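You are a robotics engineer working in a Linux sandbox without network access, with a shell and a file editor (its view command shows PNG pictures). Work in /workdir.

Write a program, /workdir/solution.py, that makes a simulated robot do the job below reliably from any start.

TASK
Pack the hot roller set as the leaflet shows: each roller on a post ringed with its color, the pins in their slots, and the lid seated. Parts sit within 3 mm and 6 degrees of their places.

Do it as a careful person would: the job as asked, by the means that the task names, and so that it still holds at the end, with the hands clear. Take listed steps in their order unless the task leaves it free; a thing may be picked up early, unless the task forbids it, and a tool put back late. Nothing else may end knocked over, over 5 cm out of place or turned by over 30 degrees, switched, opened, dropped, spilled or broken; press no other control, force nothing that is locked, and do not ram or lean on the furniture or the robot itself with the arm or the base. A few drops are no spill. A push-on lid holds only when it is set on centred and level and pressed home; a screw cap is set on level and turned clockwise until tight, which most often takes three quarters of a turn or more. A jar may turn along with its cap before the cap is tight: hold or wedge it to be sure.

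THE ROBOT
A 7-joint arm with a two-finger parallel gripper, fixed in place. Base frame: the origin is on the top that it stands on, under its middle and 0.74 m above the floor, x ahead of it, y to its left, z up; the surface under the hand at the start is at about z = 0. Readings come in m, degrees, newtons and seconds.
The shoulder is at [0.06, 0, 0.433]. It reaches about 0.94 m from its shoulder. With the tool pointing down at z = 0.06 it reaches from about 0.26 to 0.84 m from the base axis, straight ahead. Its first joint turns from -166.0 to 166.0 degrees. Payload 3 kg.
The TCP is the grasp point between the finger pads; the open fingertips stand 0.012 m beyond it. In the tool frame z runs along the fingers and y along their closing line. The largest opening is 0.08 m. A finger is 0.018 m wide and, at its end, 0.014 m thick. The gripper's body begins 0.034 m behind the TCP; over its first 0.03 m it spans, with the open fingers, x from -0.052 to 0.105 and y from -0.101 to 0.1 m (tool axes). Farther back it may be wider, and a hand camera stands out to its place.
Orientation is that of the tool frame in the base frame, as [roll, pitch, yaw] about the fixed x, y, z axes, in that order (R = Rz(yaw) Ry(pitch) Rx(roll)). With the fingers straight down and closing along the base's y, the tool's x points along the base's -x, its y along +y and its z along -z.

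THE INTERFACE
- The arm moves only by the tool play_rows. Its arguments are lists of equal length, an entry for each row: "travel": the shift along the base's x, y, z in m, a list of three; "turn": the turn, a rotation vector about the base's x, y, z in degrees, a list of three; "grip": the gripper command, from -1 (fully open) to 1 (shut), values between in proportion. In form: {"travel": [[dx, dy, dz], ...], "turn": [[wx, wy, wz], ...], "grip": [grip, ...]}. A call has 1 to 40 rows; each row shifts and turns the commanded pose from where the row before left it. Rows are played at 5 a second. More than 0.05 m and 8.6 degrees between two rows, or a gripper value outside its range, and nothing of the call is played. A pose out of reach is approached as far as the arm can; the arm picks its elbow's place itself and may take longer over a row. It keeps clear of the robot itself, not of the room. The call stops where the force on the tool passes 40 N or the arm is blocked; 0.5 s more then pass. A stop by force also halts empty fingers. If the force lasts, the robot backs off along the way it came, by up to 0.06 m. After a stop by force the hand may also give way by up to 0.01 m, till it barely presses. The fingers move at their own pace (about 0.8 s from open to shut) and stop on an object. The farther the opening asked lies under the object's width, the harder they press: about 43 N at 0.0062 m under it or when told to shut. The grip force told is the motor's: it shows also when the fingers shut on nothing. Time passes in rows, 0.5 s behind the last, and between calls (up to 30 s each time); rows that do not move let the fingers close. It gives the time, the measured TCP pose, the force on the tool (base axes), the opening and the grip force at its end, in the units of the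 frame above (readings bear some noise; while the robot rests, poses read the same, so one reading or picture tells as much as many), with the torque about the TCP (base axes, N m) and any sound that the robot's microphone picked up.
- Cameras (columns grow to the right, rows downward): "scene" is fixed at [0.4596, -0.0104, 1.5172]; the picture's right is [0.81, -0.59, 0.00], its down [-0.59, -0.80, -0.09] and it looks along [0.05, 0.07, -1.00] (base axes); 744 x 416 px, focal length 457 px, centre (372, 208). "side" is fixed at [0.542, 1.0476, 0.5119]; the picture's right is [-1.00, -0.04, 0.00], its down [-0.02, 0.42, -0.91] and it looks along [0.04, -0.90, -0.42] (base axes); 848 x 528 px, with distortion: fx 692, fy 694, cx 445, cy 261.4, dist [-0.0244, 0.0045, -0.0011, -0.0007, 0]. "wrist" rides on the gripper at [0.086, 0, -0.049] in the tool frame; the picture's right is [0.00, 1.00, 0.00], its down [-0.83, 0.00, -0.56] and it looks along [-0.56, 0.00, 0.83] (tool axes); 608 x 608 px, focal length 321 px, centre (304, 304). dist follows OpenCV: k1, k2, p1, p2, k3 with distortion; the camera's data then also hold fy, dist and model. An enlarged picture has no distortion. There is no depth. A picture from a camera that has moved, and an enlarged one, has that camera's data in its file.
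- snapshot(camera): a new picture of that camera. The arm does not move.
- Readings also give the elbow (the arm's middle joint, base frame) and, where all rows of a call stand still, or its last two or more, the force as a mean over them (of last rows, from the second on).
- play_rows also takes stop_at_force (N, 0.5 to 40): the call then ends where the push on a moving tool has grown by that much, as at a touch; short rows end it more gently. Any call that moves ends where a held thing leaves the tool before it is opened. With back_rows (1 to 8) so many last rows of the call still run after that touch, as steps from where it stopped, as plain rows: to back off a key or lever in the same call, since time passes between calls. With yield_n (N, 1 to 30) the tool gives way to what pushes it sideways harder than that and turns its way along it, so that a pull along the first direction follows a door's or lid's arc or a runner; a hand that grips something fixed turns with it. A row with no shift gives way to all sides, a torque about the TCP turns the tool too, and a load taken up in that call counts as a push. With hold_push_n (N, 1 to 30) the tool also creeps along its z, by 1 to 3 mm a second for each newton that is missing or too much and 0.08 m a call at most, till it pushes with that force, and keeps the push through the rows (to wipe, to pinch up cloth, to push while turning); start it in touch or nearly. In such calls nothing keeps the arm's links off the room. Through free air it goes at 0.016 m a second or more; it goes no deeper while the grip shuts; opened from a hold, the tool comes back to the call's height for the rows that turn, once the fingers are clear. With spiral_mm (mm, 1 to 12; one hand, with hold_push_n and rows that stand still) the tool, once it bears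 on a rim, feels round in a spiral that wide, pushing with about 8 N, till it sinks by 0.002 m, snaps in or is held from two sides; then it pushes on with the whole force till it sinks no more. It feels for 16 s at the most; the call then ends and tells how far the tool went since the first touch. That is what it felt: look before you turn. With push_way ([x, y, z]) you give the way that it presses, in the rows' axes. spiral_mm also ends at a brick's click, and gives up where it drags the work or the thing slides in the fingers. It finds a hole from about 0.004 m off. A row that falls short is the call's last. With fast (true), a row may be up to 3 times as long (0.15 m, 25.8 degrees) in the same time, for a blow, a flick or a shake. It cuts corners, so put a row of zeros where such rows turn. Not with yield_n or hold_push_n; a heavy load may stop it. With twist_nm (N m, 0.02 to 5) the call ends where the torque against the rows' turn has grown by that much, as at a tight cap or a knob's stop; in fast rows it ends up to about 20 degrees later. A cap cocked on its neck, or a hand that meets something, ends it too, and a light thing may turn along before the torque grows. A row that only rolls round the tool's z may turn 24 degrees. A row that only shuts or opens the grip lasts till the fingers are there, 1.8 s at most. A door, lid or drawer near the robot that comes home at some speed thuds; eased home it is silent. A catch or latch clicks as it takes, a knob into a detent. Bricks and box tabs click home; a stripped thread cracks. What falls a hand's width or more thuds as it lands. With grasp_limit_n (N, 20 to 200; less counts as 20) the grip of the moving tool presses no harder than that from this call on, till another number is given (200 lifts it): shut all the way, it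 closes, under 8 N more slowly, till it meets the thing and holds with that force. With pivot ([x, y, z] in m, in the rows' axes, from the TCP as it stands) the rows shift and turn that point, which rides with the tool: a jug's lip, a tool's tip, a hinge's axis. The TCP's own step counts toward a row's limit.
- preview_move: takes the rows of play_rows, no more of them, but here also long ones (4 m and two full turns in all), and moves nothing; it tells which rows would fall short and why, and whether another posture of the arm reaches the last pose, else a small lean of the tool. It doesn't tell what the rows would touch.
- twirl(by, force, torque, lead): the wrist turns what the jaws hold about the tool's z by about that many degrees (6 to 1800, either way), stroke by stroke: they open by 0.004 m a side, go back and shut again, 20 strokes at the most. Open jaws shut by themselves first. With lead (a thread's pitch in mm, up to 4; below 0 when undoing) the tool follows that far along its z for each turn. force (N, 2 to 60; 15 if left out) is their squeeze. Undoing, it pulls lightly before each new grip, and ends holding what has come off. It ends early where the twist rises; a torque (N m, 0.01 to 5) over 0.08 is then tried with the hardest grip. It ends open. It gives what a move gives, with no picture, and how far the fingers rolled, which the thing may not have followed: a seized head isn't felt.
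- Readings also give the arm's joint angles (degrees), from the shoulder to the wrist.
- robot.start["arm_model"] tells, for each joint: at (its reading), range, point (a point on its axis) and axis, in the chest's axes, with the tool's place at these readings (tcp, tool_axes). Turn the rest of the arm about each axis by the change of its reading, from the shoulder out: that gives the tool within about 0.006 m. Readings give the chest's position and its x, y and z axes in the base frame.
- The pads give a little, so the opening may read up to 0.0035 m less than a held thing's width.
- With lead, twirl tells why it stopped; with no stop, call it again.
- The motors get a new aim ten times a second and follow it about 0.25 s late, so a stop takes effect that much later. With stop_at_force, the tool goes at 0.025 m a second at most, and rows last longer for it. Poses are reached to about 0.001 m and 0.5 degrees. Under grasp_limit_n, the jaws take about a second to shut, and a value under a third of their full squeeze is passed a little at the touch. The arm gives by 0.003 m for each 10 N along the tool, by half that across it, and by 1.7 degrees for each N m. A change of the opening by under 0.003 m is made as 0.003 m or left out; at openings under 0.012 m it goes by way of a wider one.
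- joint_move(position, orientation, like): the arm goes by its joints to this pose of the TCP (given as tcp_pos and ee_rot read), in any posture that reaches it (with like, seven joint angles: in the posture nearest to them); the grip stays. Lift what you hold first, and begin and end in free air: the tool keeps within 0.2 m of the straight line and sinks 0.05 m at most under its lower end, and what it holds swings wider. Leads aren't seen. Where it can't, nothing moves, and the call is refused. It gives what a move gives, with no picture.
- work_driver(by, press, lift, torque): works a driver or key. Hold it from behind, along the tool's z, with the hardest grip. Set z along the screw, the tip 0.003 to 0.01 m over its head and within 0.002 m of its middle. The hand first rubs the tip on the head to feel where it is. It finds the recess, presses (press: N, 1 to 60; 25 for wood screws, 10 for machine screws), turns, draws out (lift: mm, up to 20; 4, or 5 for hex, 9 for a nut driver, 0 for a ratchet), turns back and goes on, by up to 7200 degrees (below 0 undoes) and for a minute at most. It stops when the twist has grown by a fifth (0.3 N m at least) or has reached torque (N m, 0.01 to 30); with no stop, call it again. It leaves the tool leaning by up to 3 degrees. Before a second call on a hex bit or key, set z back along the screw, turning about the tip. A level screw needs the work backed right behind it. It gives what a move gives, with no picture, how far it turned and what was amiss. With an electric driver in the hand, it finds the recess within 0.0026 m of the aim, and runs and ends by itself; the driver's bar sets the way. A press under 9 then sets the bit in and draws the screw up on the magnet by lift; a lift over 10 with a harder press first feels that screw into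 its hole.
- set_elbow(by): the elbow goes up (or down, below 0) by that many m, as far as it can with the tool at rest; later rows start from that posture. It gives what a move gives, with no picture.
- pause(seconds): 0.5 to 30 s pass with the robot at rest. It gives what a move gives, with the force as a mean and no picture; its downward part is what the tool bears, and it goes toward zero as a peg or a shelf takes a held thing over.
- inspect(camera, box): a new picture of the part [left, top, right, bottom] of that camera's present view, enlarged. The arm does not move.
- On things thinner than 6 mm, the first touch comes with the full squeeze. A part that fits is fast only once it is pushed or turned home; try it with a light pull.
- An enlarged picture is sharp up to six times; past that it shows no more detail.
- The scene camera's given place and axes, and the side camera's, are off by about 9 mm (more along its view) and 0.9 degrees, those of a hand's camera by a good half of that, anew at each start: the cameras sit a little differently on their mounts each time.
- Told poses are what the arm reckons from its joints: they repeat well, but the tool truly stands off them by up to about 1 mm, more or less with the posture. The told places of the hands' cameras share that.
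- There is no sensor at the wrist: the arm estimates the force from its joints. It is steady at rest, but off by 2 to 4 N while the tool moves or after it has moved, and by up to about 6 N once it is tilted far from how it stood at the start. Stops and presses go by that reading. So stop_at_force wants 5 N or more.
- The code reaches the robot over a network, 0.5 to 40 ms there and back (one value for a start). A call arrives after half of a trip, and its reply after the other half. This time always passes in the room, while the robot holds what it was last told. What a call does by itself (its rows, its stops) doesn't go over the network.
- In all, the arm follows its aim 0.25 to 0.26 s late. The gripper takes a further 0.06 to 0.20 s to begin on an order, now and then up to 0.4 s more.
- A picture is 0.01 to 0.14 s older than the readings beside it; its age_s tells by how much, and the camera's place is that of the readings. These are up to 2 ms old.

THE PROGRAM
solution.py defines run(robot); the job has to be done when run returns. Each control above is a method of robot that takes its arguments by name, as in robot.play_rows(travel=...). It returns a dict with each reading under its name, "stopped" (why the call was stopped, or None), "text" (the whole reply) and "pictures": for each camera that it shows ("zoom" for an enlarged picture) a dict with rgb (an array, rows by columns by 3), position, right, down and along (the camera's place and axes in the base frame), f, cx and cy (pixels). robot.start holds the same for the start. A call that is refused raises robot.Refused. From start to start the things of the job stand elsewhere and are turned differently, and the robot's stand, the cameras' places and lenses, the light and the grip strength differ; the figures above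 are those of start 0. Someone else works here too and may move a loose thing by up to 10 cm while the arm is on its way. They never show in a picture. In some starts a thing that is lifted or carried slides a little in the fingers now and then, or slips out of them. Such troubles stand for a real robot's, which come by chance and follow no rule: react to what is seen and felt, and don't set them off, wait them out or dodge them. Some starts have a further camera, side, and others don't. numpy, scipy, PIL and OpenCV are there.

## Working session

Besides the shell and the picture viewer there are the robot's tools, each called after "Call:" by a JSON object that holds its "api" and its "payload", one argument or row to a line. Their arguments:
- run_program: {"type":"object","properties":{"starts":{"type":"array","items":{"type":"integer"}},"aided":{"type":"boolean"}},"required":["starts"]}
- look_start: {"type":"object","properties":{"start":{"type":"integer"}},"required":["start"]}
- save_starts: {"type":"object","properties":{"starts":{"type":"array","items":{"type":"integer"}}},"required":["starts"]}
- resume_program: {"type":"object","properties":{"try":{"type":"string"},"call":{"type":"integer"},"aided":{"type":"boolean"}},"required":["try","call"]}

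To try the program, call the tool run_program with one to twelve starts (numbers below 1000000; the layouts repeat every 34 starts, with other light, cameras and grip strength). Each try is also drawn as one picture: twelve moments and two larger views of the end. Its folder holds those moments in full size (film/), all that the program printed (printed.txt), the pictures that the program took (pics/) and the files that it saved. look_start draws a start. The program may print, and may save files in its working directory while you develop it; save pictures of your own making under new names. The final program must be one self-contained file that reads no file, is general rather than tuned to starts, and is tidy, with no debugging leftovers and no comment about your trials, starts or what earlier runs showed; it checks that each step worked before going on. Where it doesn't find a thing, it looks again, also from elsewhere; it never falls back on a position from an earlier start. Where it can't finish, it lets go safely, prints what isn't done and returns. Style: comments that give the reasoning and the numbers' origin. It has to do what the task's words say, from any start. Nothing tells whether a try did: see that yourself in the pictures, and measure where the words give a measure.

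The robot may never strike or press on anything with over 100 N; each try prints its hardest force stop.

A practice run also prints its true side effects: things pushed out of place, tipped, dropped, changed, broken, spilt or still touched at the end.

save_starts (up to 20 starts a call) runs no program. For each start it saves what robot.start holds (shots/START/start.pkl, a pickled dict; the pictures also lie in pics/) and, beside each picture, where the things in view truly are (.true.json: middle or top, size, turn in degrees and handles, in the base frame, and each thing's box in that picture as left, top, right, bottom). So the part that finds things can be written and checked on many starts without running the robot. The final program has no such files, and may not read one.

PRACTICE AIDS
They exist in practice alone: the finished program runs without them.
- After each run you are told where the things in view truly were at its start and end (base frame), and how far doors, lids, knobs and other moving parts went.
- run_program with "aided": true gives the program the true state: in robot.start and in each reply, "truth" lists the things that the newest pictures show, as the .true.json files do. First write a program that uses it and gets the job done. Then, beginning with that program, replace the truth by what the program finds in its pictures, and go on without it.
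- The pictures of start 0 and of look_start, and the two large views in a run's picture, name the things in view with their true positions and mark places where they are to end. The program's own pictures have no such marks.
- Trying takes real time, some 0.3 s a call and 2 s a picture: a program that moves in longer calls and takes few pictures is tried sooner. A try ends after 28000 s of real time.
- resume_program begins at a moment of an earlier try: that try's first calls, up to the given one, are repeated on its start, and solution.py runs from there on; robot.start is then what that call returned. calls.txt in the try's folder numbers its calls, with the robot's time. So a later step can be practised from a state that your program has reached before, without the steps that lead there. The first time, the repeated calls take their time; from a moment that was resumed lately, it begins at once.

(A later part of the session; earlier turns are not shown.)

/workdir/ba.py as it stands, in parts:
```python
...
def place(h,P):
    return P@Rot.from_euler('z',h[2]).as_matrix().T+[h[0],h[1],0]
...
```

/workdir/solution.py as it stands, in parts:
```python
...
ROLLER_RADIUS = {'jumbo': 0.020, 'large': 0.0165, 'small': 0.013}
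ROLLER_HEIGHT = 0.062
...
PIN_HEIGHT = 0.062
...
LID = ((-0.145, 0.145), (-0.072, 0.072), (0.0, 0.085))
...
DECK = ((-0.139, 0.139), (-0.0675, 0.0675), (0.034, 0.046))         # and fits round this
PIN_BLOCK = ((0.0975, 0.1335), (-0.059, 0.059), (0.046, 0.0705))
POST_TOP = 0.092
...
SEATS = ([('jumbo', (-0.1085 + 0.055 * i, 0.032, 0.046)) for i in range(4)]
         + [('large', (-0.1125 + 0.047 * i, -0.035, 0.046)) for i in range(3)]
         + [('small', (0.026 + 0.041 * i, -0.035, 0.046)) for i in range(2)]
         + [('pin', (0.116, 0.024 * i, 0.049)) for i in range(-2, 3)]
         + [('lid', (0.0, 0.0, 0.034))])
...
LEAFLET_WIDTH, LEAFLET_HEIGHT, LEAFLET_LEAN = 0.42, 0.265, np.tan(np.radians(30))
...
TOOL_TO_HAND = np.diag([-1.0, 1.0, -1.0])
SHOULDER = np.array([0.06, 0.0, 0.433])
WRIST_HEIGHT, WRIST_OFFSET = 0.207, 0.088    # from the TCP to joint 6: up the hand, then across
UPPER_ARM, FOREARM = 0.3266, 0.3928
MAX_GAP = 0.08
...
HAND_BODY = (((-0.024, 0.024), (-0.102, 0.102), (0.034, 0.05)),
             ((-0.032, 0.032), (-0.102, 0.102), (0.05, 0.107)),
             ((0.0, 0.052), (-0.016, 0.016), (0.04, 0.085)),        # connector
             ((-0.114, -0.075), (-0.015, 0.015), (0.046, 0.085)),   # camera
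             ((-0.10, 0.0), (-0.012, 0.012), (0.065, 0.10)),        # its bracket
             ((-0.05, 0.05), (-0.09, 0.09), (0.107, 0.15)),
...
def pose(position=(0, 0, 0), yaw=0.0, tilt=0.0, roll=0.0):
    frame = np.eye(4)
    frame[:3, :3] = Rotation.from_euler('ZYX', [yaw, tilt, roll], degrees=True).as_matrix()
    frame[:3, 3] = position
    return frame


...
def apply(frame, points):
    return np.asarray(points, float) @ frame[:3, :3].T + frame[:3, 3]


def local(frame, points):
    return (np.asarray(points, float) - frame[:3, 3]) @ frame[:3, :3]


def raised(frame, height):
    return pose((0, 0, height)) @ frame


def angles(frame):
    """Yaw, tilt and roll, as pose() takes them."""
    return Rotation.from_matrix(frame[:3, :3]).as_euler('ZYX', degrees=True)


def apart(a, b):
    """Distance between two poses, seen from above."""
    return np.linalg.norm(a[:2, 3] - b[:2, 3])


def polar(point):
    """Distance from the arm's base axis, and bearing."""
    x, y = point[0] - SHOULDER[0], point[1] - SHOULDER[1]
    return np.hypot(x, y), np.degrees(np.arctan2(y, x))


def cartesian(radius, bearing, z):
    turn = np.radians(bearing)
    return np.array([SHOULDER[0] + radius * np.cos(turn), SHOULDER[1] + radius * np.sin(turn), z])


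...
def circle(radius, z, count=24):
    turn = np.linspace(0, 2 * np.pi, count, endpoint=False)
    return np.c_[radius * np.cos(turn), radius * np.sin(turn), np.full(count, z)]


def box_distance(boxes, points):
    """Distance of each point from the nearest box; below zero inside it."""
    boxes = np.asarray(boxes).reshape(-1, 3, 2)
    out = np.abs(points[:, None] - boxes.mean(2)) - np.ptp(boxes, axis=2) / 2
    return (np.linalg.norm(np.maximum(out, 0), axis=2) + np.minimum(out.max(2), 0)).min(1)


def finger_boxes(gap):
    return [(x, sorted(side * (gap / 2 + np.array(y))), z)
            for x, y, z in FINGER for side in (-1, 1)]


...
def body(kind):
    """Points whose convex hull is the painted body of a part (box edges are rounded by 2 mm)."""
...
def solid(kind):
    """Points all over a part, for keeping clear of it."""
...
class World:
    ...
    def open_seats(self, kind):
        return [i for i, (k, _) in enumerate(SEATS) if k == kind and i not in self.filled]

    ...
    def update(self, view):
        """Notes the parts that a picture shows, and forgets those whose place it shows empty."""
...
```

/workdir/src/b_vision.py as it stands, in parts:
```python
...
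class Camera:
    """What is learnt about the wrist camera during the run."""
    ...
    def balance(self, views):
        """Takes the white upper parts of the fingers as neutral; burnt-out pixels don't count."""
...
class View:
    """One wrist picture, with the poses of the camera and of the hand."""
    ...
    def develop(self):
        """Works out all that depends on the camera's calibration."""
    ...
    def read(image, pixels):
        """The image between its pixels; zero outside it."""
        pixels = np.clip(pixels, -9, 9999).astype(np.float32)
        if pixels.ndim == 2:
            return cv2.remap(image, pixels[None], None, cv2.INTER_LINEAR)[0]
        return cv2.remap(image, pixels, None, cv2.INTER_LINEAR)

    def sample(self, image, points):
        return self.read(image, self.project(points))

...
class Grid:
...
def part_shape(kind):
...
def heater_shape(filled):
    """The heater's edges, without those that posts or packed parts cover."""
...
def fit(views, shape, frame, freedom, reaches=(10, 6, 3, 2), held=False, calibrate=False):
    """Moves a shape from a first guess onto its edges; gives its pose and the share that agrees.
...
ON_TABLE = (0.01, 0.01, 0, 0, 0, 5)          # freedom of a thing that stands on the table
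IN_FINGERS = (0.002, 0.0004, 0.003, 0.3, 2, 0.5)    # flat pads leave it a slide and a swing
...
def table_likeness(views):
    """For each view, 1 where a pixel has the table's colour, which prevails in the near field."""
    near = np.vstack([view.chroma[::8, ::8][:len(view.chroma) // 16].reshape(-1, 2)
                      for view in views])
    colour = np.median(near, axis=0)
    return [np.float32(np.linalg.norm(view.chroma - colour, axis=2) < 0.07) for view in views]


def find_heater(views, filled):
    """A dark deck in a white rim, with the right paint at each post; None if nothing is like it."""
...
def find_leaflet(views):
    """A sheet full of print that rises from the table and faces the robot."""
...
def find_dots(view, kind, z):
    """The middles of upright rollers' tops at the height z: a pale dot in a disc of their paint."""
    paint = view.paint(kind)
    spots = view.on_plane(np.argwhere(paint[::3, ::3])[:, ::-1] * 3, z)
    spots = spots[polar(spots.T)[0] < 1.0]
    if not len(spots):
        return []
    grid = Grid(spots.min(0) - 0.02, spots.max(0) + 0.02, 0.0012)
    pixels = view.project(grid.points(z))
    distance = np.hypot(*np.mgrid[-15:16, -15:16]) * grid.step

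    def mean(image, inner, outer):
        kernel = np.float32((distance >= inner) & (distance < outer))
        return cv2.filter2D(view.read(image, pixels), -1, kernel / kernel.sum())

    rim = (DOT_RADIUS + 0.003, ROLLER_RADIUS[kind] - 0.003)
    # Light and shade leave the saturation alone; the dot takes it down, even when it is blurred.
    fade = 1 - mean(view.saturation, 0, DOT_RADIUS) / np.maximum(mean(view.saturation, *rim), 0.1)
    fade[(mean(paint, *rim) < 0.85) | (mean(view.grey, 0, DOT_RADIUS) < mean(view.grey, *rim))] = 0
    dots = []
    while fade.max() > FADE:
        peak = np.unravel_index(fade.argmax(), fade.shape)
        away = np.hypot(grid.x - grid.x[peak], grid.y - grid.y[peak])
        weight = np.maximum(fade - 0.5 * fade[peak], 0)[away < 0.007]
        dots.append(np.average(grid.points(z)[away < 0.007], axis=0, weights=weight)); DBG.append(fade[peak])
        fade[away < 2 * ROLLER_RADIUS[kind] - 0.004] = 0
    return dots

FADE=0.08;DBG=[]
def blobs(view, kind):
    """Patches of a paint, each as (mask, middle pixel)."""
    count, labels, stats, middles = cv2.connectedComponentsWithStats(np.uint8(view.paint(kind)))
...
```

```bash
cd /workdir && python3 - <<'E'
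p='src/b_vision.py'; s=open(p).read()
s=s.replace("FADE:","0.35:                 # a dot fades it by half or more, a rim by a seventh").replace("; DBG.append(fade[peak])","").replace("\nFADE=0.08;DBG=[]\n","\n\n")
open(p,'w').write(s)
E
cat > src/d_motion.py <<'E'
# ---------------------------------------------------------------------------------------------
# Where the hand can go

HOVER = 0.06             # above a grip: the camera sees the part there, clear of the fingertips
CRUISE = 0.13            # nothing loose is higher than 0.111, so hand and load travel above this
INNER = 0.33             # at this radius the hand can turn freely beside the arm's foot
WRIST_TURN = (-105, 195)                     # hand's yaw less its bearing: joint 7, with a margin


def wrist_turn(hand):
    """The hand's yaw less its bearing, counted without a jump inside the range of joint 7."""
    return (angles(hand)[0] - polar(hand[:3, 3])[1] + 135) % 360 - 135


def arm_line(hand):
    """Joint 7, joint 6 and the elbow, with the elbow up; None if the pose is out of reach."""
    up = hand[:3, 2]
    top = hand[:3, 3] + WRIST_HEIGHT * up
    across = (SHOULDER - top) - (SHOULDER - top) @ up * up
    across /= np.linalg.norm(across) + 1e-9
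    wrist = top + WRIST_OFFSET * across
    span = np.linalg.norm(wrist - SHOULDER)
    turn = (np.degrees(np.arctan2(across @ hand[:3, 1], -across @ hand[:3, 0])) + 135) % 360 - 135
    # Joint 4 folds the arm to a span of 0.2 at the least.
    if not (0.215 < span < UPPER_ARM + FOREARM - 0.004 and WRIST_TURN[0] <= turn <= WRIST_TURN[1]):
        return None
    line = (wrist - SHOULDER) / span
    along = (UPPER_ARM ** 2 - FOREARM ** 2 + span ** 2) / (2 * span)
    rise = np.array([0, 0, 1]) - line[2] * line
    rise *= np.sqrt(UPPER_ARM ** 2 - along ** 2) / np.linalg.norm(rise)
    return top, wrist, SHOULDER + along * line + rise


def hand_boxes(gap):
    return np.array(finger_boxes(gap) + list(HAND_BODY), float)


def lowest(hand, boxes):
    reach = np.ptp(boxes, axis=2) / 2 @ np.abs(hand[2, :3])
    return (apply(hand, boxes.mean(2))[:, 2] - reach).min()


def clearance(hand, boxes, obstacles):
    """The least room round the hand and the forearm, up to 0.03; -1 if out of reach."""
    line = arm_line(hand)
    if line is None:
        return -1.0
    room = min(0.03, lowest(hand, boxes))
    points = local(hand, obstacles[obstacles[:, 2] > lowest(hand, boxes) - 0.03])
    points = points[((points > boxes[..., 0].min(0) - 0.03)
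                     & (points < boxes[..., 1].max(0) + 0.03)).all(1)]
    if len(points):
        room = min(room, box_distance(boxes, points).min())
    # Only the leaflet stands high enough for the arm's links, which are 0.065 in radius.
    high = obstacles[(obstacles[:, 2] > 0.14) & (polar(obstacles.T)[0] > 0.2)]
    links = np.vstack([np.linspace(line[0], line[1], 3), np.linspace(line[1], line[2], 10)])
    links = links[links[:, 2] < LEAFLET_HEIGHT + 0.1]
    if len(high) and len(links):
        room = min(room, np.linalg.norm(links[:, None] - high, axis=2).min() - 0.065)
    return room


def leg(start, goal):
    """Poses from start to goal, one row apart, on a straight line that bends round the arm's foot.

    A straight line between two places on the table can't meet a wall, as an arc could.
    """
    def coordinates(hand):
        return np.array([*polar(hand[:3, 3]), hand[2, 3], wrist_turn(hand), *angles(hand)[1:]])

    first, last = coordinates(start), coordinates(goal)
    share = np.linspace(0, 1, 200)
    radius, bearing, z, turn, tilt, roll = (first + np.outer(share, last - first)).T
    sweep = np.radians(np.clip(abs(last[1] - first[1]), 0.01, 170))
    chord = first[0] * last[0] * np.sin(sweep) / (first[0] * np.sin(share * sweep)
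                                                  + last[0] * np.sin((1 - share) * sweep))
    radius = np.maximum(chord, np.interp(share, (0, 1), np.minimum((first[0], last[0]), INNER)))
    places = cartesian(radius, bearing, z).T
    turns = np.c_[bearing + turn, tilt, roll]
    # A row may be 0.05 m and 8.6 degrees long; these steps stay well under that.
    effort = np.maximum(np.linalg.norm(np.diff(places, axis=0), axis=1) / 0.035,
                        np.abs(np.diff(turns, axis=0)).sum(1) / 7.5) + 1e-9
    effort = np.append(0, np.cumsum(effort))
    stations = np.linspace(0, effort[-1], int(effort[-1]) + 2)[1:]
    rows = np.stack([np.interp(stations, effort, column) for column in np.c_[places, turns].T], 1)
    return [pose(row[:3], *row[3:]) for row in rows]


def routes(start, goal, boxes, obstacles):
    """Ways from start to goal with room for the hand and its load, the lowest first."""
    def via(hand, height, outer, sidestep):
        above = raised(hand, max(0, height - lowest(hand, boxes)))
        radius, bearing = polar(hand[:3, 3])
        above[:3, 3] = cartesian(np.clip(radius, INNER if outer < 1 else 0, outer), bearing, above[2, 3])
        first = raised(hand, max(0, CRUISE - lowest(hand, boxes)))
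        return [above] if sidestep else [first, above]

    needed = min(0.015, clearance(start, boxes, obstacles), clearance(goal, boxes, obstacles)) - 0.003
    ways = [via(start, *how) + via(goal, *how)[::-1]
            for sidestep, height, outer in itertools.product(
                (False, True), CRUISE + np.array([0, 0.05, 0.1, 0.16]), (1, 0.65, 0.5, INNER))
            for how in [(height, outer, sidestep)]]
    if apart(start, goal) < 0.02 and abs(wrist_turn(start) - wrist_turn(goal)) < 20:
        ways.insert(0, [])
    for way in ways:
        stops = [start] + way + [goal]
        path = [hand for a, b in zip(stops, stops[1:]) if not np.allclose(a, b, atol=1e-5)
                for hand in leg(a, b)] or [goal]
        if all(clearance(hand, boxes, obstacles) >= needed for hand in path):
            yield path


class Setback(Exception):
    """A step went wrong in a way that another look and another try may mend."""


class Arm:
    """The robot's controls, in poses of the hand."""

    SQUEEZE = 30         # N: firm for parts of a few grams, and shuts the jaws gently

    def __init__(self, robot):
        self.robot, self.reading = robot, robot.start
        self.grip = 1 - 2 * min(self.gap / MAX_GAP, 1)

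    @property
    def hand(self):
        frame = pose(self.reading['tcp_pos'], *self.reading['ee_rot'][::-1])
        frame[:3, :3] = frame[:3, :3] @ TOOL_TO_HAND
        return frame

    @property
    def gap(self):
        return self.reading['finger_gap']

    def rows(self, path):
        steps = list(zip([self.hand] + path, path))
        return {'travel': [(b[:3, 3] - a[:3, 3]).tolist() for a, b in steps],
                'turn': [Rotation.from_matrix(b[:3, :3] @ a[:3, :3].T).as_rotvec(degrees=True).tolist()
                         for a, b in steps],
                'grip': [self.grip] * len(steps)}

    def can_follow(self, path):
        outline = path[::-1][::len(path) // 39 + 1][::-1]
        return 'would fall short' not in self.robot.preview_move(**self.rows(outline))

    def follow(self, path, **options):
        """Plays a path, and a row at rest so that the readings settle; gives why it stopped."""
        rows = self.rows(path + path[-1:])
        for first in range(0, len(path) + 1, 40):
            piece = {name: values[first:first + 40] for name, values in rows.items()}
            self.reading = self.robot.play_rows(**piece, **options)
            if self.reading['stopped']:
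                return self.reading['stopped']
        return None

    def move(self, goal, **options):
        return self.follow(leg(self.hand, goal), **options)

    def set_gap(self, gap):
        self.grip = 1 - 2 * min(gap / MAX_GAP, 1)
        self.reading = self.robot.play_rows(travel=[[0, 0, 0]], turn=[[0, 0, 0]], grip=[self.grip],
                                            grasp_limit_n=self.SQUEEZE)

    def raise_elbow(self):
        """The elbow sags sideways on long swings; the reach is reckoned with it up."""
        line = arm_line(self.hand)
        if line is not None and line[2][2] - self.reading['elbow'][2] > 0.012:
            self.reading = self.robot.set_elbow(by=float(line[2][2] - self.reading['elbow'][2]))


# ---------------------------------------------------------------------------------------------
# Choosing grips

@dataclass(eq=False)
class Grasp:
    grip: np.ndarray     # the hand's pose in the part's frame
    width: float
    cost: float          # weighed against millimetres of clearance

    @property
    def approach_gap(self):
        return min(self.width + 0.009, MAX_GAP)

    @property
    def release_gap(self):                   # under 0.012 the jaws would open wider first
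        return max(self.width + 0.006, 0.0125)


def grasps(kind):
    """Ways to hold a part. The hand tilts about the closing line only, so the pads stay flat."""
    if kind == 'pin':
        holds = [(PIN_HEIGHT - 0.004, 0, 0.006, 0), (PIN_HEIGHT + 0.001, 0, 0.006, 2),
                 (PIN_HEIGHT - 0.002, 90, 0.023, 5)]
    elif kind == 'lid':                      # the fingertips stay just above the lid's top
        holds = [(LID[2][1] + 0.0165, 0, 0.016, 0), (LID[2][1] + 0.0165, 90, 0.06, 3)]
    else:
        holds = [(ROLLER_HEIGHT - depth, 0, 2 * ROLLER_RADIUS[kind], cost)
                 for depth, cost in ((0.012, 0), (0.004, 2))]
    tilts = (0, 10, -10, 20, -20, 30, -30, 40, -40, 50)
    return [Grasp(pose((0, 0, z), yaw, tilt), width, cost + abs(tilt) / 5)
            for z, yaw, width, cost in holds for tilt in tilts
            if kind != 'lid' or -10 <= tilt <= 40]         # else the hand would touch the lid


def symmetries(kind, step=15):
    return [pose(yaw=yaw) for yaw in range(0, 360, step if kind in ROLLER_RADIUS else 180)]


def nearest_hand(frame, kind, grip, like):
    """Of the hand poses that hold a part at frame with this grip, the one turned most like another."""
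    return max((frame @ turn @ grip for turn in symmetries(kind, 1)),
               key=lambda hand: np.trace(hand[:3, :3].T @ like[:3, :3]))


def hand_options(frame, kind, grasp, gap, obstacles, drops=(0,)):
    """(merit, hand pose, drop) for each way to hold a part at frame that leaves room, best first.

    drop is how far above that pose the part has to be let go for the hand to keep clear.
    """
    boxes = hand_boxes(gap)
    obstacles = obstacles[np.linalg.norm(obstacles[:, :2] - frame[:2, 3], axis=1) < 0.4]
    options = []
    for turn in symmetries(kind):
        hand = frame @ turn @ grasp.grip
        for drop in drops:
            room = clearance(raised(hand, drop), boxes, obstacles)
            if room > 0.001:
                room = min(room, clearance(raised(hand, HOVER), boxes, obstacles))
            if room > 0.001:
                merit = 1000 * min(room, 0.008) - 300 * drop - abs(wrist_turn(hand) - 20) / 100
                options.append((merit, hand, drop))
            if room > 0.006:
                break
    return sorted(options, key=lambda option: -option[0])


E
cat > src/e_job.py <<'E'
# ---------------------------------------------------------------------------------------------
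# The job

class GiveUp(Exception):
    """The job can't be taken any further."""


@dataclass
class Plan:
    grasp: Grasp
    pick: np.ndarray                         # poses of the hand
    place: np.ndarray
    drop: float
    seat: int                                # None: the part is only set down for a new grip


# How far a part is into its seat when it is home. Half of that is enough to guide it, so a
# roller or a pin may be let go early where the hand has no room.
ENGAGEMENT = dict.fromkeys(ROLLER_RADIUS, POST_TOP - DECK[2][1])
ENGAGEMENT.update(pin=PIN_BLOCK[2][1] - 0.049, lid=DECK[2][1] - DECK[2][0])
TOUCH = 10               # N: well over the force reading's drift of 2 to 4 N


class Job:
    def __init__(self, robot):
        self.robot, self.arm, self.camera, self.world = robot, Arm(robot), Camera(), World()
        self.kind = self.held = None         # what is in the fingers, and its pose in the hand
        self.sweep_views = []

    # -- moving and looking

    def load(self):
        """Corners of a box round the held part, in the hand's frame."""
        points = apply(self.held, solid(self.kind))
        return np.stack([points.min(0), points.max(0)], 1)

    def route(self, goal):
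        boxes = hand_boxes(self.arm.gap)
        if self.held is not None:
            boxes = np.vstack([boxes, [self.load()]])
        ways = routes(self.arm.hand, goal, boxes, self.world.obstacles())
        return next((path for path in itertools.islice(ways, 4) if self.arm.can_follow(path)), None)

    def travel(self, goal):
        path = self.route(goal)
        if path is None:
            raise Setback('no free way for the arm')
        stopped = self.arm.follow(path)
        if stopped or np.linalg.norm(self.arm.hand[:3, 3] - goal[:3, 3]) > 0.005:
            raise Setback(f'the arm did not arrive ({stopped})')
        self.arm.raise_elbow()

    def picture(self):
        load = None if self.held is None else apply(self.held, body(self.kind))
        picture = self.robot.snapshot(camera='wrist')['pictures']['wrist']
        return View(self.camera, picture, self.arm.hand, self.arm.gap, load)

    def look(self):
        view = self.picture()
        self.world.update(view)
        return view

    def go_over(self, point, height, turn=None):
        """Takes the camera above a point, with the wrist turned as near to turn as there is room."""
        turn = wrist_turn(self.arm.hand) if turn is None else turn
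        radius, bearing = polar(point)
        boxes, obstacles = hand_boxes(self.arm.gap), self.world.obstacles()
        for rise, inward, option in itertools.product(
                (0, 0.06, 0.12), (0, 0.08, 0.16), sorted(range(-90, 181, 30), key=lambda t: abs(t - turn))):
            # The camera looks down just behind the TCP, so the TCP goes a little past the point.
            hand = pose(cartesian(max(radius - inward, 0.27), bearing, height + rise), bearing + option)
            hand = hand @ pose((0.025, 0, 0))
            if clearance(hand, boxes, obstacles) > 0.02 and self.route(hand) is not None:
                return self.travel(hand)
        raise Setback('no place to look from')

    def sweep(self, radius=0.31, offset=0):
        """Pictures all round, from above the leaflet's top; neighbours overlap behind the fingers."""
        self.arm.set_gap(MAX_GAP)
        self.arm.move(raised(self.arm.hand, max(0, 0.38 - self.arm.hand[2, 3])) if self.world.leaflet is None else self.arm.hand)
        bearings = np.arange(-90 - offset, 91 + offset, 30)
        views = []
        for bearing in bearings[::-1] if polar(self.arm.hand[:3, 3])[1] > 0 else bearings:
            self.travel(pose(cartesian(radius, bearing, 0.38), bearing, 8))
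            views.append(self.picture())
        return views

    # -- getting to know the table

    def survey(self):
        world = self.world
        for radius, offset in ((0.31, 0), (0.36, 15), (0.42, 0)):
            self.sweep_views = views = self.sweep(radius, offset)
            self.camera.balance(views)
            for view in views:
                view.develop()
            world.heater, world.leaflet = find_heater(views, world.filled), find_leaflet(views)
            if world.heater is not None and world.leaflet is not None and self.calibrate():
                break
        else:
            raise GiveUp('the heater or the leaflet was not found')
        for view in views:
            view.develop()
        world.leaflet = find_leaflet(views)
        for view in views:
            world.update(view)

    def calibrate(self):
        """A mount that is off makes the heater seem to move as the hand turns round it."""
        world, views = self.world, []
        for turn, along, height in ((-90, 0.05, 0.24), (0, -0.05, 0.2), (90, 0.05, 0.2), (180, -0.05, 0.24)):
            self.go_over(apply(world.heater, (along, 0, 0)), height, turn)
            views.append(self.picture())
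        self.camera.mount = np.zeros(6)
        world.heater, share = fit(views, heater_shape(world.filled), world.heater, ON_TABLE,
                                  reaches=(14, 10, 7, 5, 3, 2, 2), calibrate=True)
        log('calibrate', self, share)
        return share > 0.75

    def check_heater(self, view):
        """Measures the heater anew; False if it is not where it was."""
        frame, share = fit([view], heater_shape(self.world.filled), self.world.heater, ON_TABLE,
                           reaches=(6, 3, 2))
        log('heater', self, share, frame)
        if share > 0.55:
            self.world.heater = frame
        return share > 0.55

    def find_heater_again(self):
        for turn in (0, 90, -90):
            self.go_over(self.world.heater[:3, 3], 0.36, turn)
            view = self.picture()
            frame = find_heater([view], self.world.filled)
            if frame is not None:
                self.world.heater = frame
                if self.check_heater(view):
                    return
        raise Setback('the heater is not where it was')

    def seek(self, kind, near=None):
        """Looks for a part: round the place where it was, then all over the table."""
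        for turn in (0, 120) if near is not None else ():
            self.go_over(near, 0.28, turn)
            self.look()
            if self.world.parts(kind):
                return
        for radius, offset in ((0.36, 15), (0.31, 0)):
            for view in self.sweep(radius, offset):
                self.world.update(view)
            if self.world.parts(kind):
                return
        raise GiveUp(f'no {kind} part was found')

    # -- planning

    def plan(self, part, frame, seat):
        """The best grip that leaves room both at the part and at frame, or None."""
        kind, obstacles = part.kind, self.world.obstacles(but=part)
        drops = (0,) if seat is None or kind == 'lid' else np.linspace(0, ENGAGEMENT[kind] / 2, 4)
        ranked = []
        for grasp in sorted(grasps(kind), key=lambda grasp: grasp.cost):
            if len(ranked) > 5 and 16 - grasp.cost < ranked[5][0]:
                break                        # dearer grips can't win any more
            picks = hand_options(part.frame, kind, grasp, grasp.approach_gap, obstacles)
            places = picks and hand_options(frame, kind, grasp, grasp.release_gap, obstacles, drops)
            ranked += [(a[0] + b[0] - grasp.cost, Plan(grasp, a[1], b[1], b[2], seat))
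                       for a in picks[:3] for b in places[:3]]
            ranked.sort(key=lambda entry: -entry[0])
        verdicts = {}

        def reaches(hand, drop=0):
            key = (hand.tobytes(), drop)
            if key not in verdicts:
                high = raised(hand, HOVER)
                outside = pose(cartesian(0.45, polar(hand[:3, 3])[1], 0.25), *angles(hand))
                verdicts[key] = self.arm.can_follow(
                    leg(self.arm.hand, outside) + leg(outside, high) + leg(high, raised(hand, drop)))
            return verdicts[key]

        for merit, plan in ranked:
            if len(verdicts) < 25 and reaches(plan.pick) and reaches(plan.place, plan.drop):
                log('plan', self, merit, plan, part)
                return plan
        return None

    def free_spots(self, part):
        """Bare places at an easy radius where a part can be set down, the nearest first."""
        table = table_likeness(self.sweep_views)
        obstacles = self.world.obstacles(but=part)
        obstacles = obstacles[obstacles[:, 2] < 0.15]
        size = np.abs(solid(part.kind)[:, :2]).max()
        spots = [pose(cartesian(radius, bearing, 0), angles(part.frame)[0] * (part.kind == 'lid'))
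                 for radius in np.arange(0.32, 0.66, 0.04) for bearing in range(-90, 91, 6)]
        for spot in sorted(spots, key=lambda spot: apart(spot, part.frame)):
            if np.linalg.norm(obstacles[:, :2] - spot[:2, 3], axis=1).min() < size + 0.035:
                continue
            ring = apply(spot, circle(size + 0.03, 0))
            seen = np.max([view.sample(image * view.clear, ring)
                           for view, image in zip(self.sweep_views, table)], axis=0)
            if seen.mean() > 0.9 and apart(spot, part.frame) > 0.05:
                yield spot

    def choose(self, kind):
        """A part and a plan for it. Seats far from the middle of the arm's reach go first, while
        the hand can still lean over their empty neighbours."""
        world = self.world
        seat = max(world.open_seats(kind), key=lambda i: abs(polar(world.seat(i)[:3, 3])[0] - 0.5))
        parts = sorted(world.parts(kind), key=lambda part: abs(polar(part.frame[:3, 3])[0] - 0.5))
        for part in parts:
            plan = self.plan(part, world.seat(seat), seat)
            if plan:
                return part, plan
        for part in parts if kind != 'pin' else []:
            for spot in itertools.islice(self.free_spots(part), 0, 12, 3):
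                plan = self.plan(part, spot, None)
                if plan:
                    return part, plan
        raise Setback(f'no grip leaves room for a {kind} part')

    # -- one part

    def approach(self, kind):
        """Brings the open hand over a part that the last picture shows; gives the plan for it."""
        world = self.world
        for _ in range(5):
            part, plan = self.choose(kind)
            self.arm.set_gap(plan.grasp.approach_gap)
            self.travel(raised(plan.pick, HOVER))
            view = self.look()
            seen = [other for other in world.parts(kind) if other.seen_in is view]
            now = min(seen, key=lambda other: apart(other.frame, part.frame), default=None)
            log('approach', self, part, now)
            if now is not None:
                pick = nearest_hand(now.frame, kind, plan.grasp.grip, plan.pick)
                room = clearance(pick, hand_boxes(self.arm.gap), world.obstacles(but=now))
                if apart(pick, plan.pick) < 0.01 and abs(wrist_turn(pick) - wrist_turn(plan.pick)) < 8 and room > 0:
                    plan.pick = pick
                    return now, plan
            if part in world.loose:
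                world.loose.remove(part)
            if now is None or apart(now.frame, part.frame) > 0.11:
                self.go_over(part.frame[:3, 3], 0.28)
                self.look()
            if not world.parts(kind):
                break
        raise Setback(f'the {kind} part is not where it was')

    def pick_up(self, part, plan):
        arm = self.arm
        arm.move(raised(plan.pick, HOVER - 0.01))
        if arm.move(plan.pick, stop_at_force=TOUCH):
            raise Setback('the fingers met something on the way down')
        arm.set_gap(0)
        log('grip', self, part)
        if abs(arm.gap - plan.grasp.width) > 0.004:
            arm.set_gap(max(arm.gap + 0.006, plan.grasp.approach_gap))
            raise Setback('the grip missed')
        self.world.loose.remove(part)
        self.kind, self.held = part.kind, np.linalg.inv(plan.grasp.grip)
        arm.move(raised(plan.pick, HOVER))
        self.check_hold(plan.grasp)

    def check_hold(self, grasp):
        if abs(self.arm.gap - grasp.width) > 0.004:
            self.held = None
            raise Setback(f'the {self.kind} part slipped out of the fingers')

    def aim(self, plan):
        """Measures the heater and the held part from above the seat; gives the hand's goal."""
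        world, arm, kind = self.world, self.arm, self.kind
        goal = plan.place
        for _ in range(4):
            self.travel(raised(goal, max(HOVER, CRUISE - lowest(goal, self.load()[None]))))
            self.check_hold(plan.grasp)
            view = self.picture()
            frame, share = fit([view], part_shape(kind), arm.hand @ self.held, IN_FINGERS, held=True)
            log('held', self, share, frame)
            if share > 0.5:
                self.held = np.linalg.inv(arm.hand) @ frame
            if plan.seat is None:
                world.update(view)
                return nearest_hand(plan.place @ np.linalg.inv(plan.grasp.grip), kind, np.linalg.inv(self.held), goal)
            if not self.check_heater(view):
                self.find_heater_again()
            goal = nearest_hand(world.seat(plan.seat), kind, np.linalg.inv(self.held), goal)
            if apart(goal, arm.hand) < 0.01:
                return goal
        raise Setback('the seat could not be measured')

    def put(self, plan):
        arm, kind = self.arm, self.kind
        for shift in (0, 0, 0.0025, -0.0025, 0.005, -0.005):
            goal = self.aim(plan)
            goal = pose(shift * apply(pose(yaw=angles(goal)[0]), (1, 0, 0))) @ goal
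            arm.move(raised(goal, arm.hand[2, 3] - goal[2, 3] - 0.005))
            stopped = arm.move(raised(goal, plan.drop - 0.001), stop_at_force=TOUCH)
            short = arm.hand[2, 3] - goal[2, 3] - plan.drop
            log('put', self, short, stopped)
            self.check_hold(plan.grasp)
            if short < ENGAGEMENT[kind] / 3:
                break
            arm.move(raised(arm.hand, 0.02))
        else:
            raise Setback(f'the {kind} part would not go into its place')
        arm.set_gap(plan.grasp.release_gap)
        self.held = None
        arm.move(raised(goal, HOVER + 0.01))
        view = self.look()
        if plan.seat is not None:
            self.world.filled.add(plan.seat)
            if not self.is_seated(view, plan.seat):
                log('unseated', self)

    def is_seated(self, view, seat):
        self.check_heater(view)
        kind, frame = SEATS[seat][0], self.world.seat(seat)
        if kind in ROLLER_RADIUS:
            dots = find_dots(view, kind, frame[2, 3] + ROLLER_HEIGHT)
            off = min((np.linalg.norm(dot[:2] - frame[:2, 3]) for dot in dots), default=1)
            share = 1
        else:
            found, share = fit([view], part_shape(kind), frame, ON_TABLE)
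            off = apart(found, frame)
        log('seated', self, off, share)
        return off < 0.003 and share > 0.5

    def recover(self):
        if self.held is not None and self.arm.gap < 0.002:
            self.held = None
        if self.held is not None:
            raise GiveUp('holding')
        self.arm.move(raised(self.arm.hand, max(0, CRUISE - self.arm.hand[2, 3])))

    def pack(self):
        self.survey()
        setbacks = 0
        for kind in dict.fromkeys(kind for kind, _ in SEATS):
            while self.world.open_seats(kind):
                try:
                    if not self.world.parts(kind):
                        self.seek(kind)
                    part, plan = self.approach(kind)
                    self.pick_up(part, plan)
                    self.put(plan)
                except Setback as trouble:
                    print(f'Trying again: {trouble}.')
                    log('setback', self)
                    setbacks += 1
                    if setbacks > 4:
                        raise GiveUp(str(trouble))
                    self.recover()
        self.go_over(self.world.heater[:3, 3], 0.3)
        self.picture()


def log(*a): pass


def run(robot):
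    job = Job(robot)
    try:
        job.pack()
    except (GiveUp, Setback, robot.Refused) as trouble:
        print(f'Stopped: {trouble}.')
E
cat > dbg.py <<'E'


# ---- dev only
import time as _time
_T = {'truth': [], 'n': 0, 'pic': 0}
def _near(kind, p):
    c = [t for t in _T['truth'] if kind in t['name']]
    return min(c, key=lambda t: np.linalg.norm(np.array(t['centre']) - p), default=None)
def _err(kind, frame):
    c = apply(frame, (0, 0, {'lid': .0505, 'heater': .046}.get(kind, .031))); t = _near(kind, c)
    if t is None: return ''
    e = (c - t['centre']) * 1000
    y = '' if kind in ROLLER_RADIUS else ' yaw%.1f' % ((angles(frame)[0] - t['yaw'] + 90) % 180 - 90)
    return 'ERR(%.1f %.1f %.1f%s tilt %s)' % (*e, y, t['tilt'])
def log(what, job, *a):
    s = ''
    if what == 'calibrate': s = 'share %.2f mount %s %s %s white %s' % (a[0], np.round(job.camera.mount[:3] * 1000, 1), np.round(np.degrees(job.camera.mount[3:]), 2), _err('heater', job.world.heater), np.round(job.camera.white, 2))
    elif what == 'heater': s = 'share %.2f moved %.1f %s' % (a[0], 1000 * apart(a[1], job.world.heater), _err('heater', a[1]))
    elif what == 'plan':
        m, p, part = a
        s = '%s merit %.1f grip z%.3f %s w%.3f pick r%.2f t%.0f place r%.2f t%.0f drop %.3f seat %s' % (part.kind, m, p.grasp.grip[2, 3], np.round(angles(p.grasp.grip)[:2]), p.grasp.width, polar(p.pick[:3, 3])[0], wrist_turn(p.pick), polar(p.place[:3, 3])[0], wrist_turn(p.place), p.drop, p.seat)
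    elif what == 'approach': s = 'NONE' if a[1] is None else 'moved %.1f %s' % (1000 * apart(a[0].frame, a[1].frame), _err(a[1].kind, a[1].frame))
    elif what == 'grip': s = 'gap %.4f force %s' % (job.arm.gap, job.arm.reading['grip_force'])
    elif what == 'held':
        d = np.linalg.inv(job.arm.hand) @ a[1]; e = d @ np.linalg.inv(job.held)
        s = 'share %.2f slide %s rot %s %s' % (a[0], np.round(e[:3, 3] * 1000, 1), np.round(angles(e), 1), _err(job.kind, a[1]))
    elif what == 'put': s = 'short %.1f %s F %s' % (a[0] * 1000, a[1], job.arm.reading['wrist_force'])
    elif what == 'seated': s = 'off %.1f share %.2f' % (a[0] * 1000, a[1])
    else: s = ' '.join(str(x) for x in a)
    _OUT.write('[%d p%d t%.0f] %s %s\n' % (_T['n'], _T['pic'], job.arm.reading['time_s'], what, s)); _OUT.flush()
class _Spy:
    def __init__(s, r): s._r = r
    def __getattr__(s, k):
        f = getattr(s._r, k)
        if k in ('start', 'Refused'): return f
        def g(**kw):
            _T['n'] += 1
            o = f(**kw)
            if k == 'snapshot': _T['pic'] = _T['n']; _T['truth'] = o.get('truth') or []
            if isinstance(_T['truth'], dict): _T['truth'] = _T['truth'].get('things', [])
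            if k == 'preview_move':
                if 'would fall short' in o: _OUT.write('   preview: %s\n' % str(o['would fall short'])[:150])
            elif o.get('stopped') or 'sound' in o['text']:
                _OUT.write('   [%d] %s stopped=%s %s\n' % (_T['n'], k, o.get('stopped'), [l for l in o['text'].split('\n') if 'sound' in l]))
            return o
        return g
_run = run
def print(*a):
    _OUT.write('PRINT ' + ' '.join(str(x) for x in a) + '\n'); _OUT.flush()
    import builtins; builtins.print(*[str(x)[:90] for x in a])
def run(robot):
    global _OUT
    _OUT = open('log.txt', 'w'); t0 = _time.process_time()
    try: _run(_Spy(robot))
    except Exception:
        import traceback; _OUT.write(traceback.format_exc()); raise
    finally: _OUT.write('cpu %.0f\n' % (_time.process_time() - t0)); _OUT.close()
E
cat > build.sh <<'E'
cat src/[a-z]_*.py > solution.py
if [ "$1" = dbg ]; then cat dbg.py >> solution.py; fi
E
sh build.sh dbg; python3 -c "import solution"
```

```text
(no output)
```

Call:
{"api": "run_program", "payload": {
  "starts": [9],
  "aided": true
}}

```text
start 9: the program ran to its end; ended at 387 s after 343 calls; force stops 0; side effects: none; picture: runs/007_start9/film.png
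truly, at the start (base frame, m): roller heater middle [0.379, 0.023, 0.046], turned -51.0 degrees; jumbo roller middle [0.774, -0.263, 0.031], turned -73.0 degrees; jumbo roller middle [0.726, -0.049, 0.031], turned -106.0 degrees; jumbo roller middle [0.733, -0.162, 0.031], turned 174.0 degrees; jumbo roller middle [0.505, -0.171, 0.031], turned 131.0 degrees; large roller middle [0.573, -0.133, 0.031], turned 170.0 degrees; large roller middle [0.543, -0.385, 0.031], turned 78.0 degrees; large roller middle [0.527, 0.115, 0.031], turned -138.0 degrees; small roller middle [0.574, 0.038, 0.031], turned -6.0 degrees; small roller middle [0.458, 0.152, 0.031], turned -11.0 degrees; roller pin middle [0.223, 0.219, 0.035], turned -30.0 degrees; roller pin middle [0.238, 0.245, 0.035], turned -30.0 degrees; roller pin middle [0.253, 0.271, 0.035], turned -30.0 degrees; roller pin middle [0.266, 0.294, 0.035], turned -30.0 degrees; roller pin middle [0.281, 0.32, 0.035], turned -30.0 degrees; roller lid middle [0.078, 0.424, 0.051], turned 141.0 degrees
truly, at the end (base frame, m): roller heater middle [0.378, 0.023, 0.046], turned -50.0 degrees; jumbo roller middle [0.437, 0.001, 0.077], turned -80.0 degrees; jumbo roller middle [0.368, 0.085, 0.077], turned -127.0 degrees; jumbo roller middle [0.403, 0.043, 0.077], turned 169.0 degrees; jumbo roller middle [0.333, 0.128, 0.077], turned 172.0 degrees; large roller middle [0.309, 0.052, 0.077], turned 149.0 degrees; large roller middle [0.338, 0.016, 0.077], turned 73.0 degrees; large roller middle [0.279, 0.088, 0.077], turned -170.0 degrees; small roller middle [0.366, -0.018, 0.077], turned -72.0 degrees; small roller middle [0.392, -0.049, 0.077], turned -106.0 degrees; roller pin middle [0.221, 0.216, 0.035],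 turned -30.0 degrees; roller pin middle [0.236, 0.243, 0.035], turned -30.0 degrees; roller pin middle [0.248, 0.264, 0.035], turned -30.0 degrees; roller pin middle [0.386, -0.202, 0.012], turned -140.0 degrees; roller pin middle [0.392, -0.074, 0.079], turned 130.0 degrees; roller lid middle [0.078, 0.424, 0.051], turned 141.0 degrees
Trying again: no free way for the arm.
Trying again: no free way for the arm.
Trying again: no free way for the arm.
Trying again: no free way for the arm.
Trying again: no free way for the arm.
Stopped: no free way for the arm.
```

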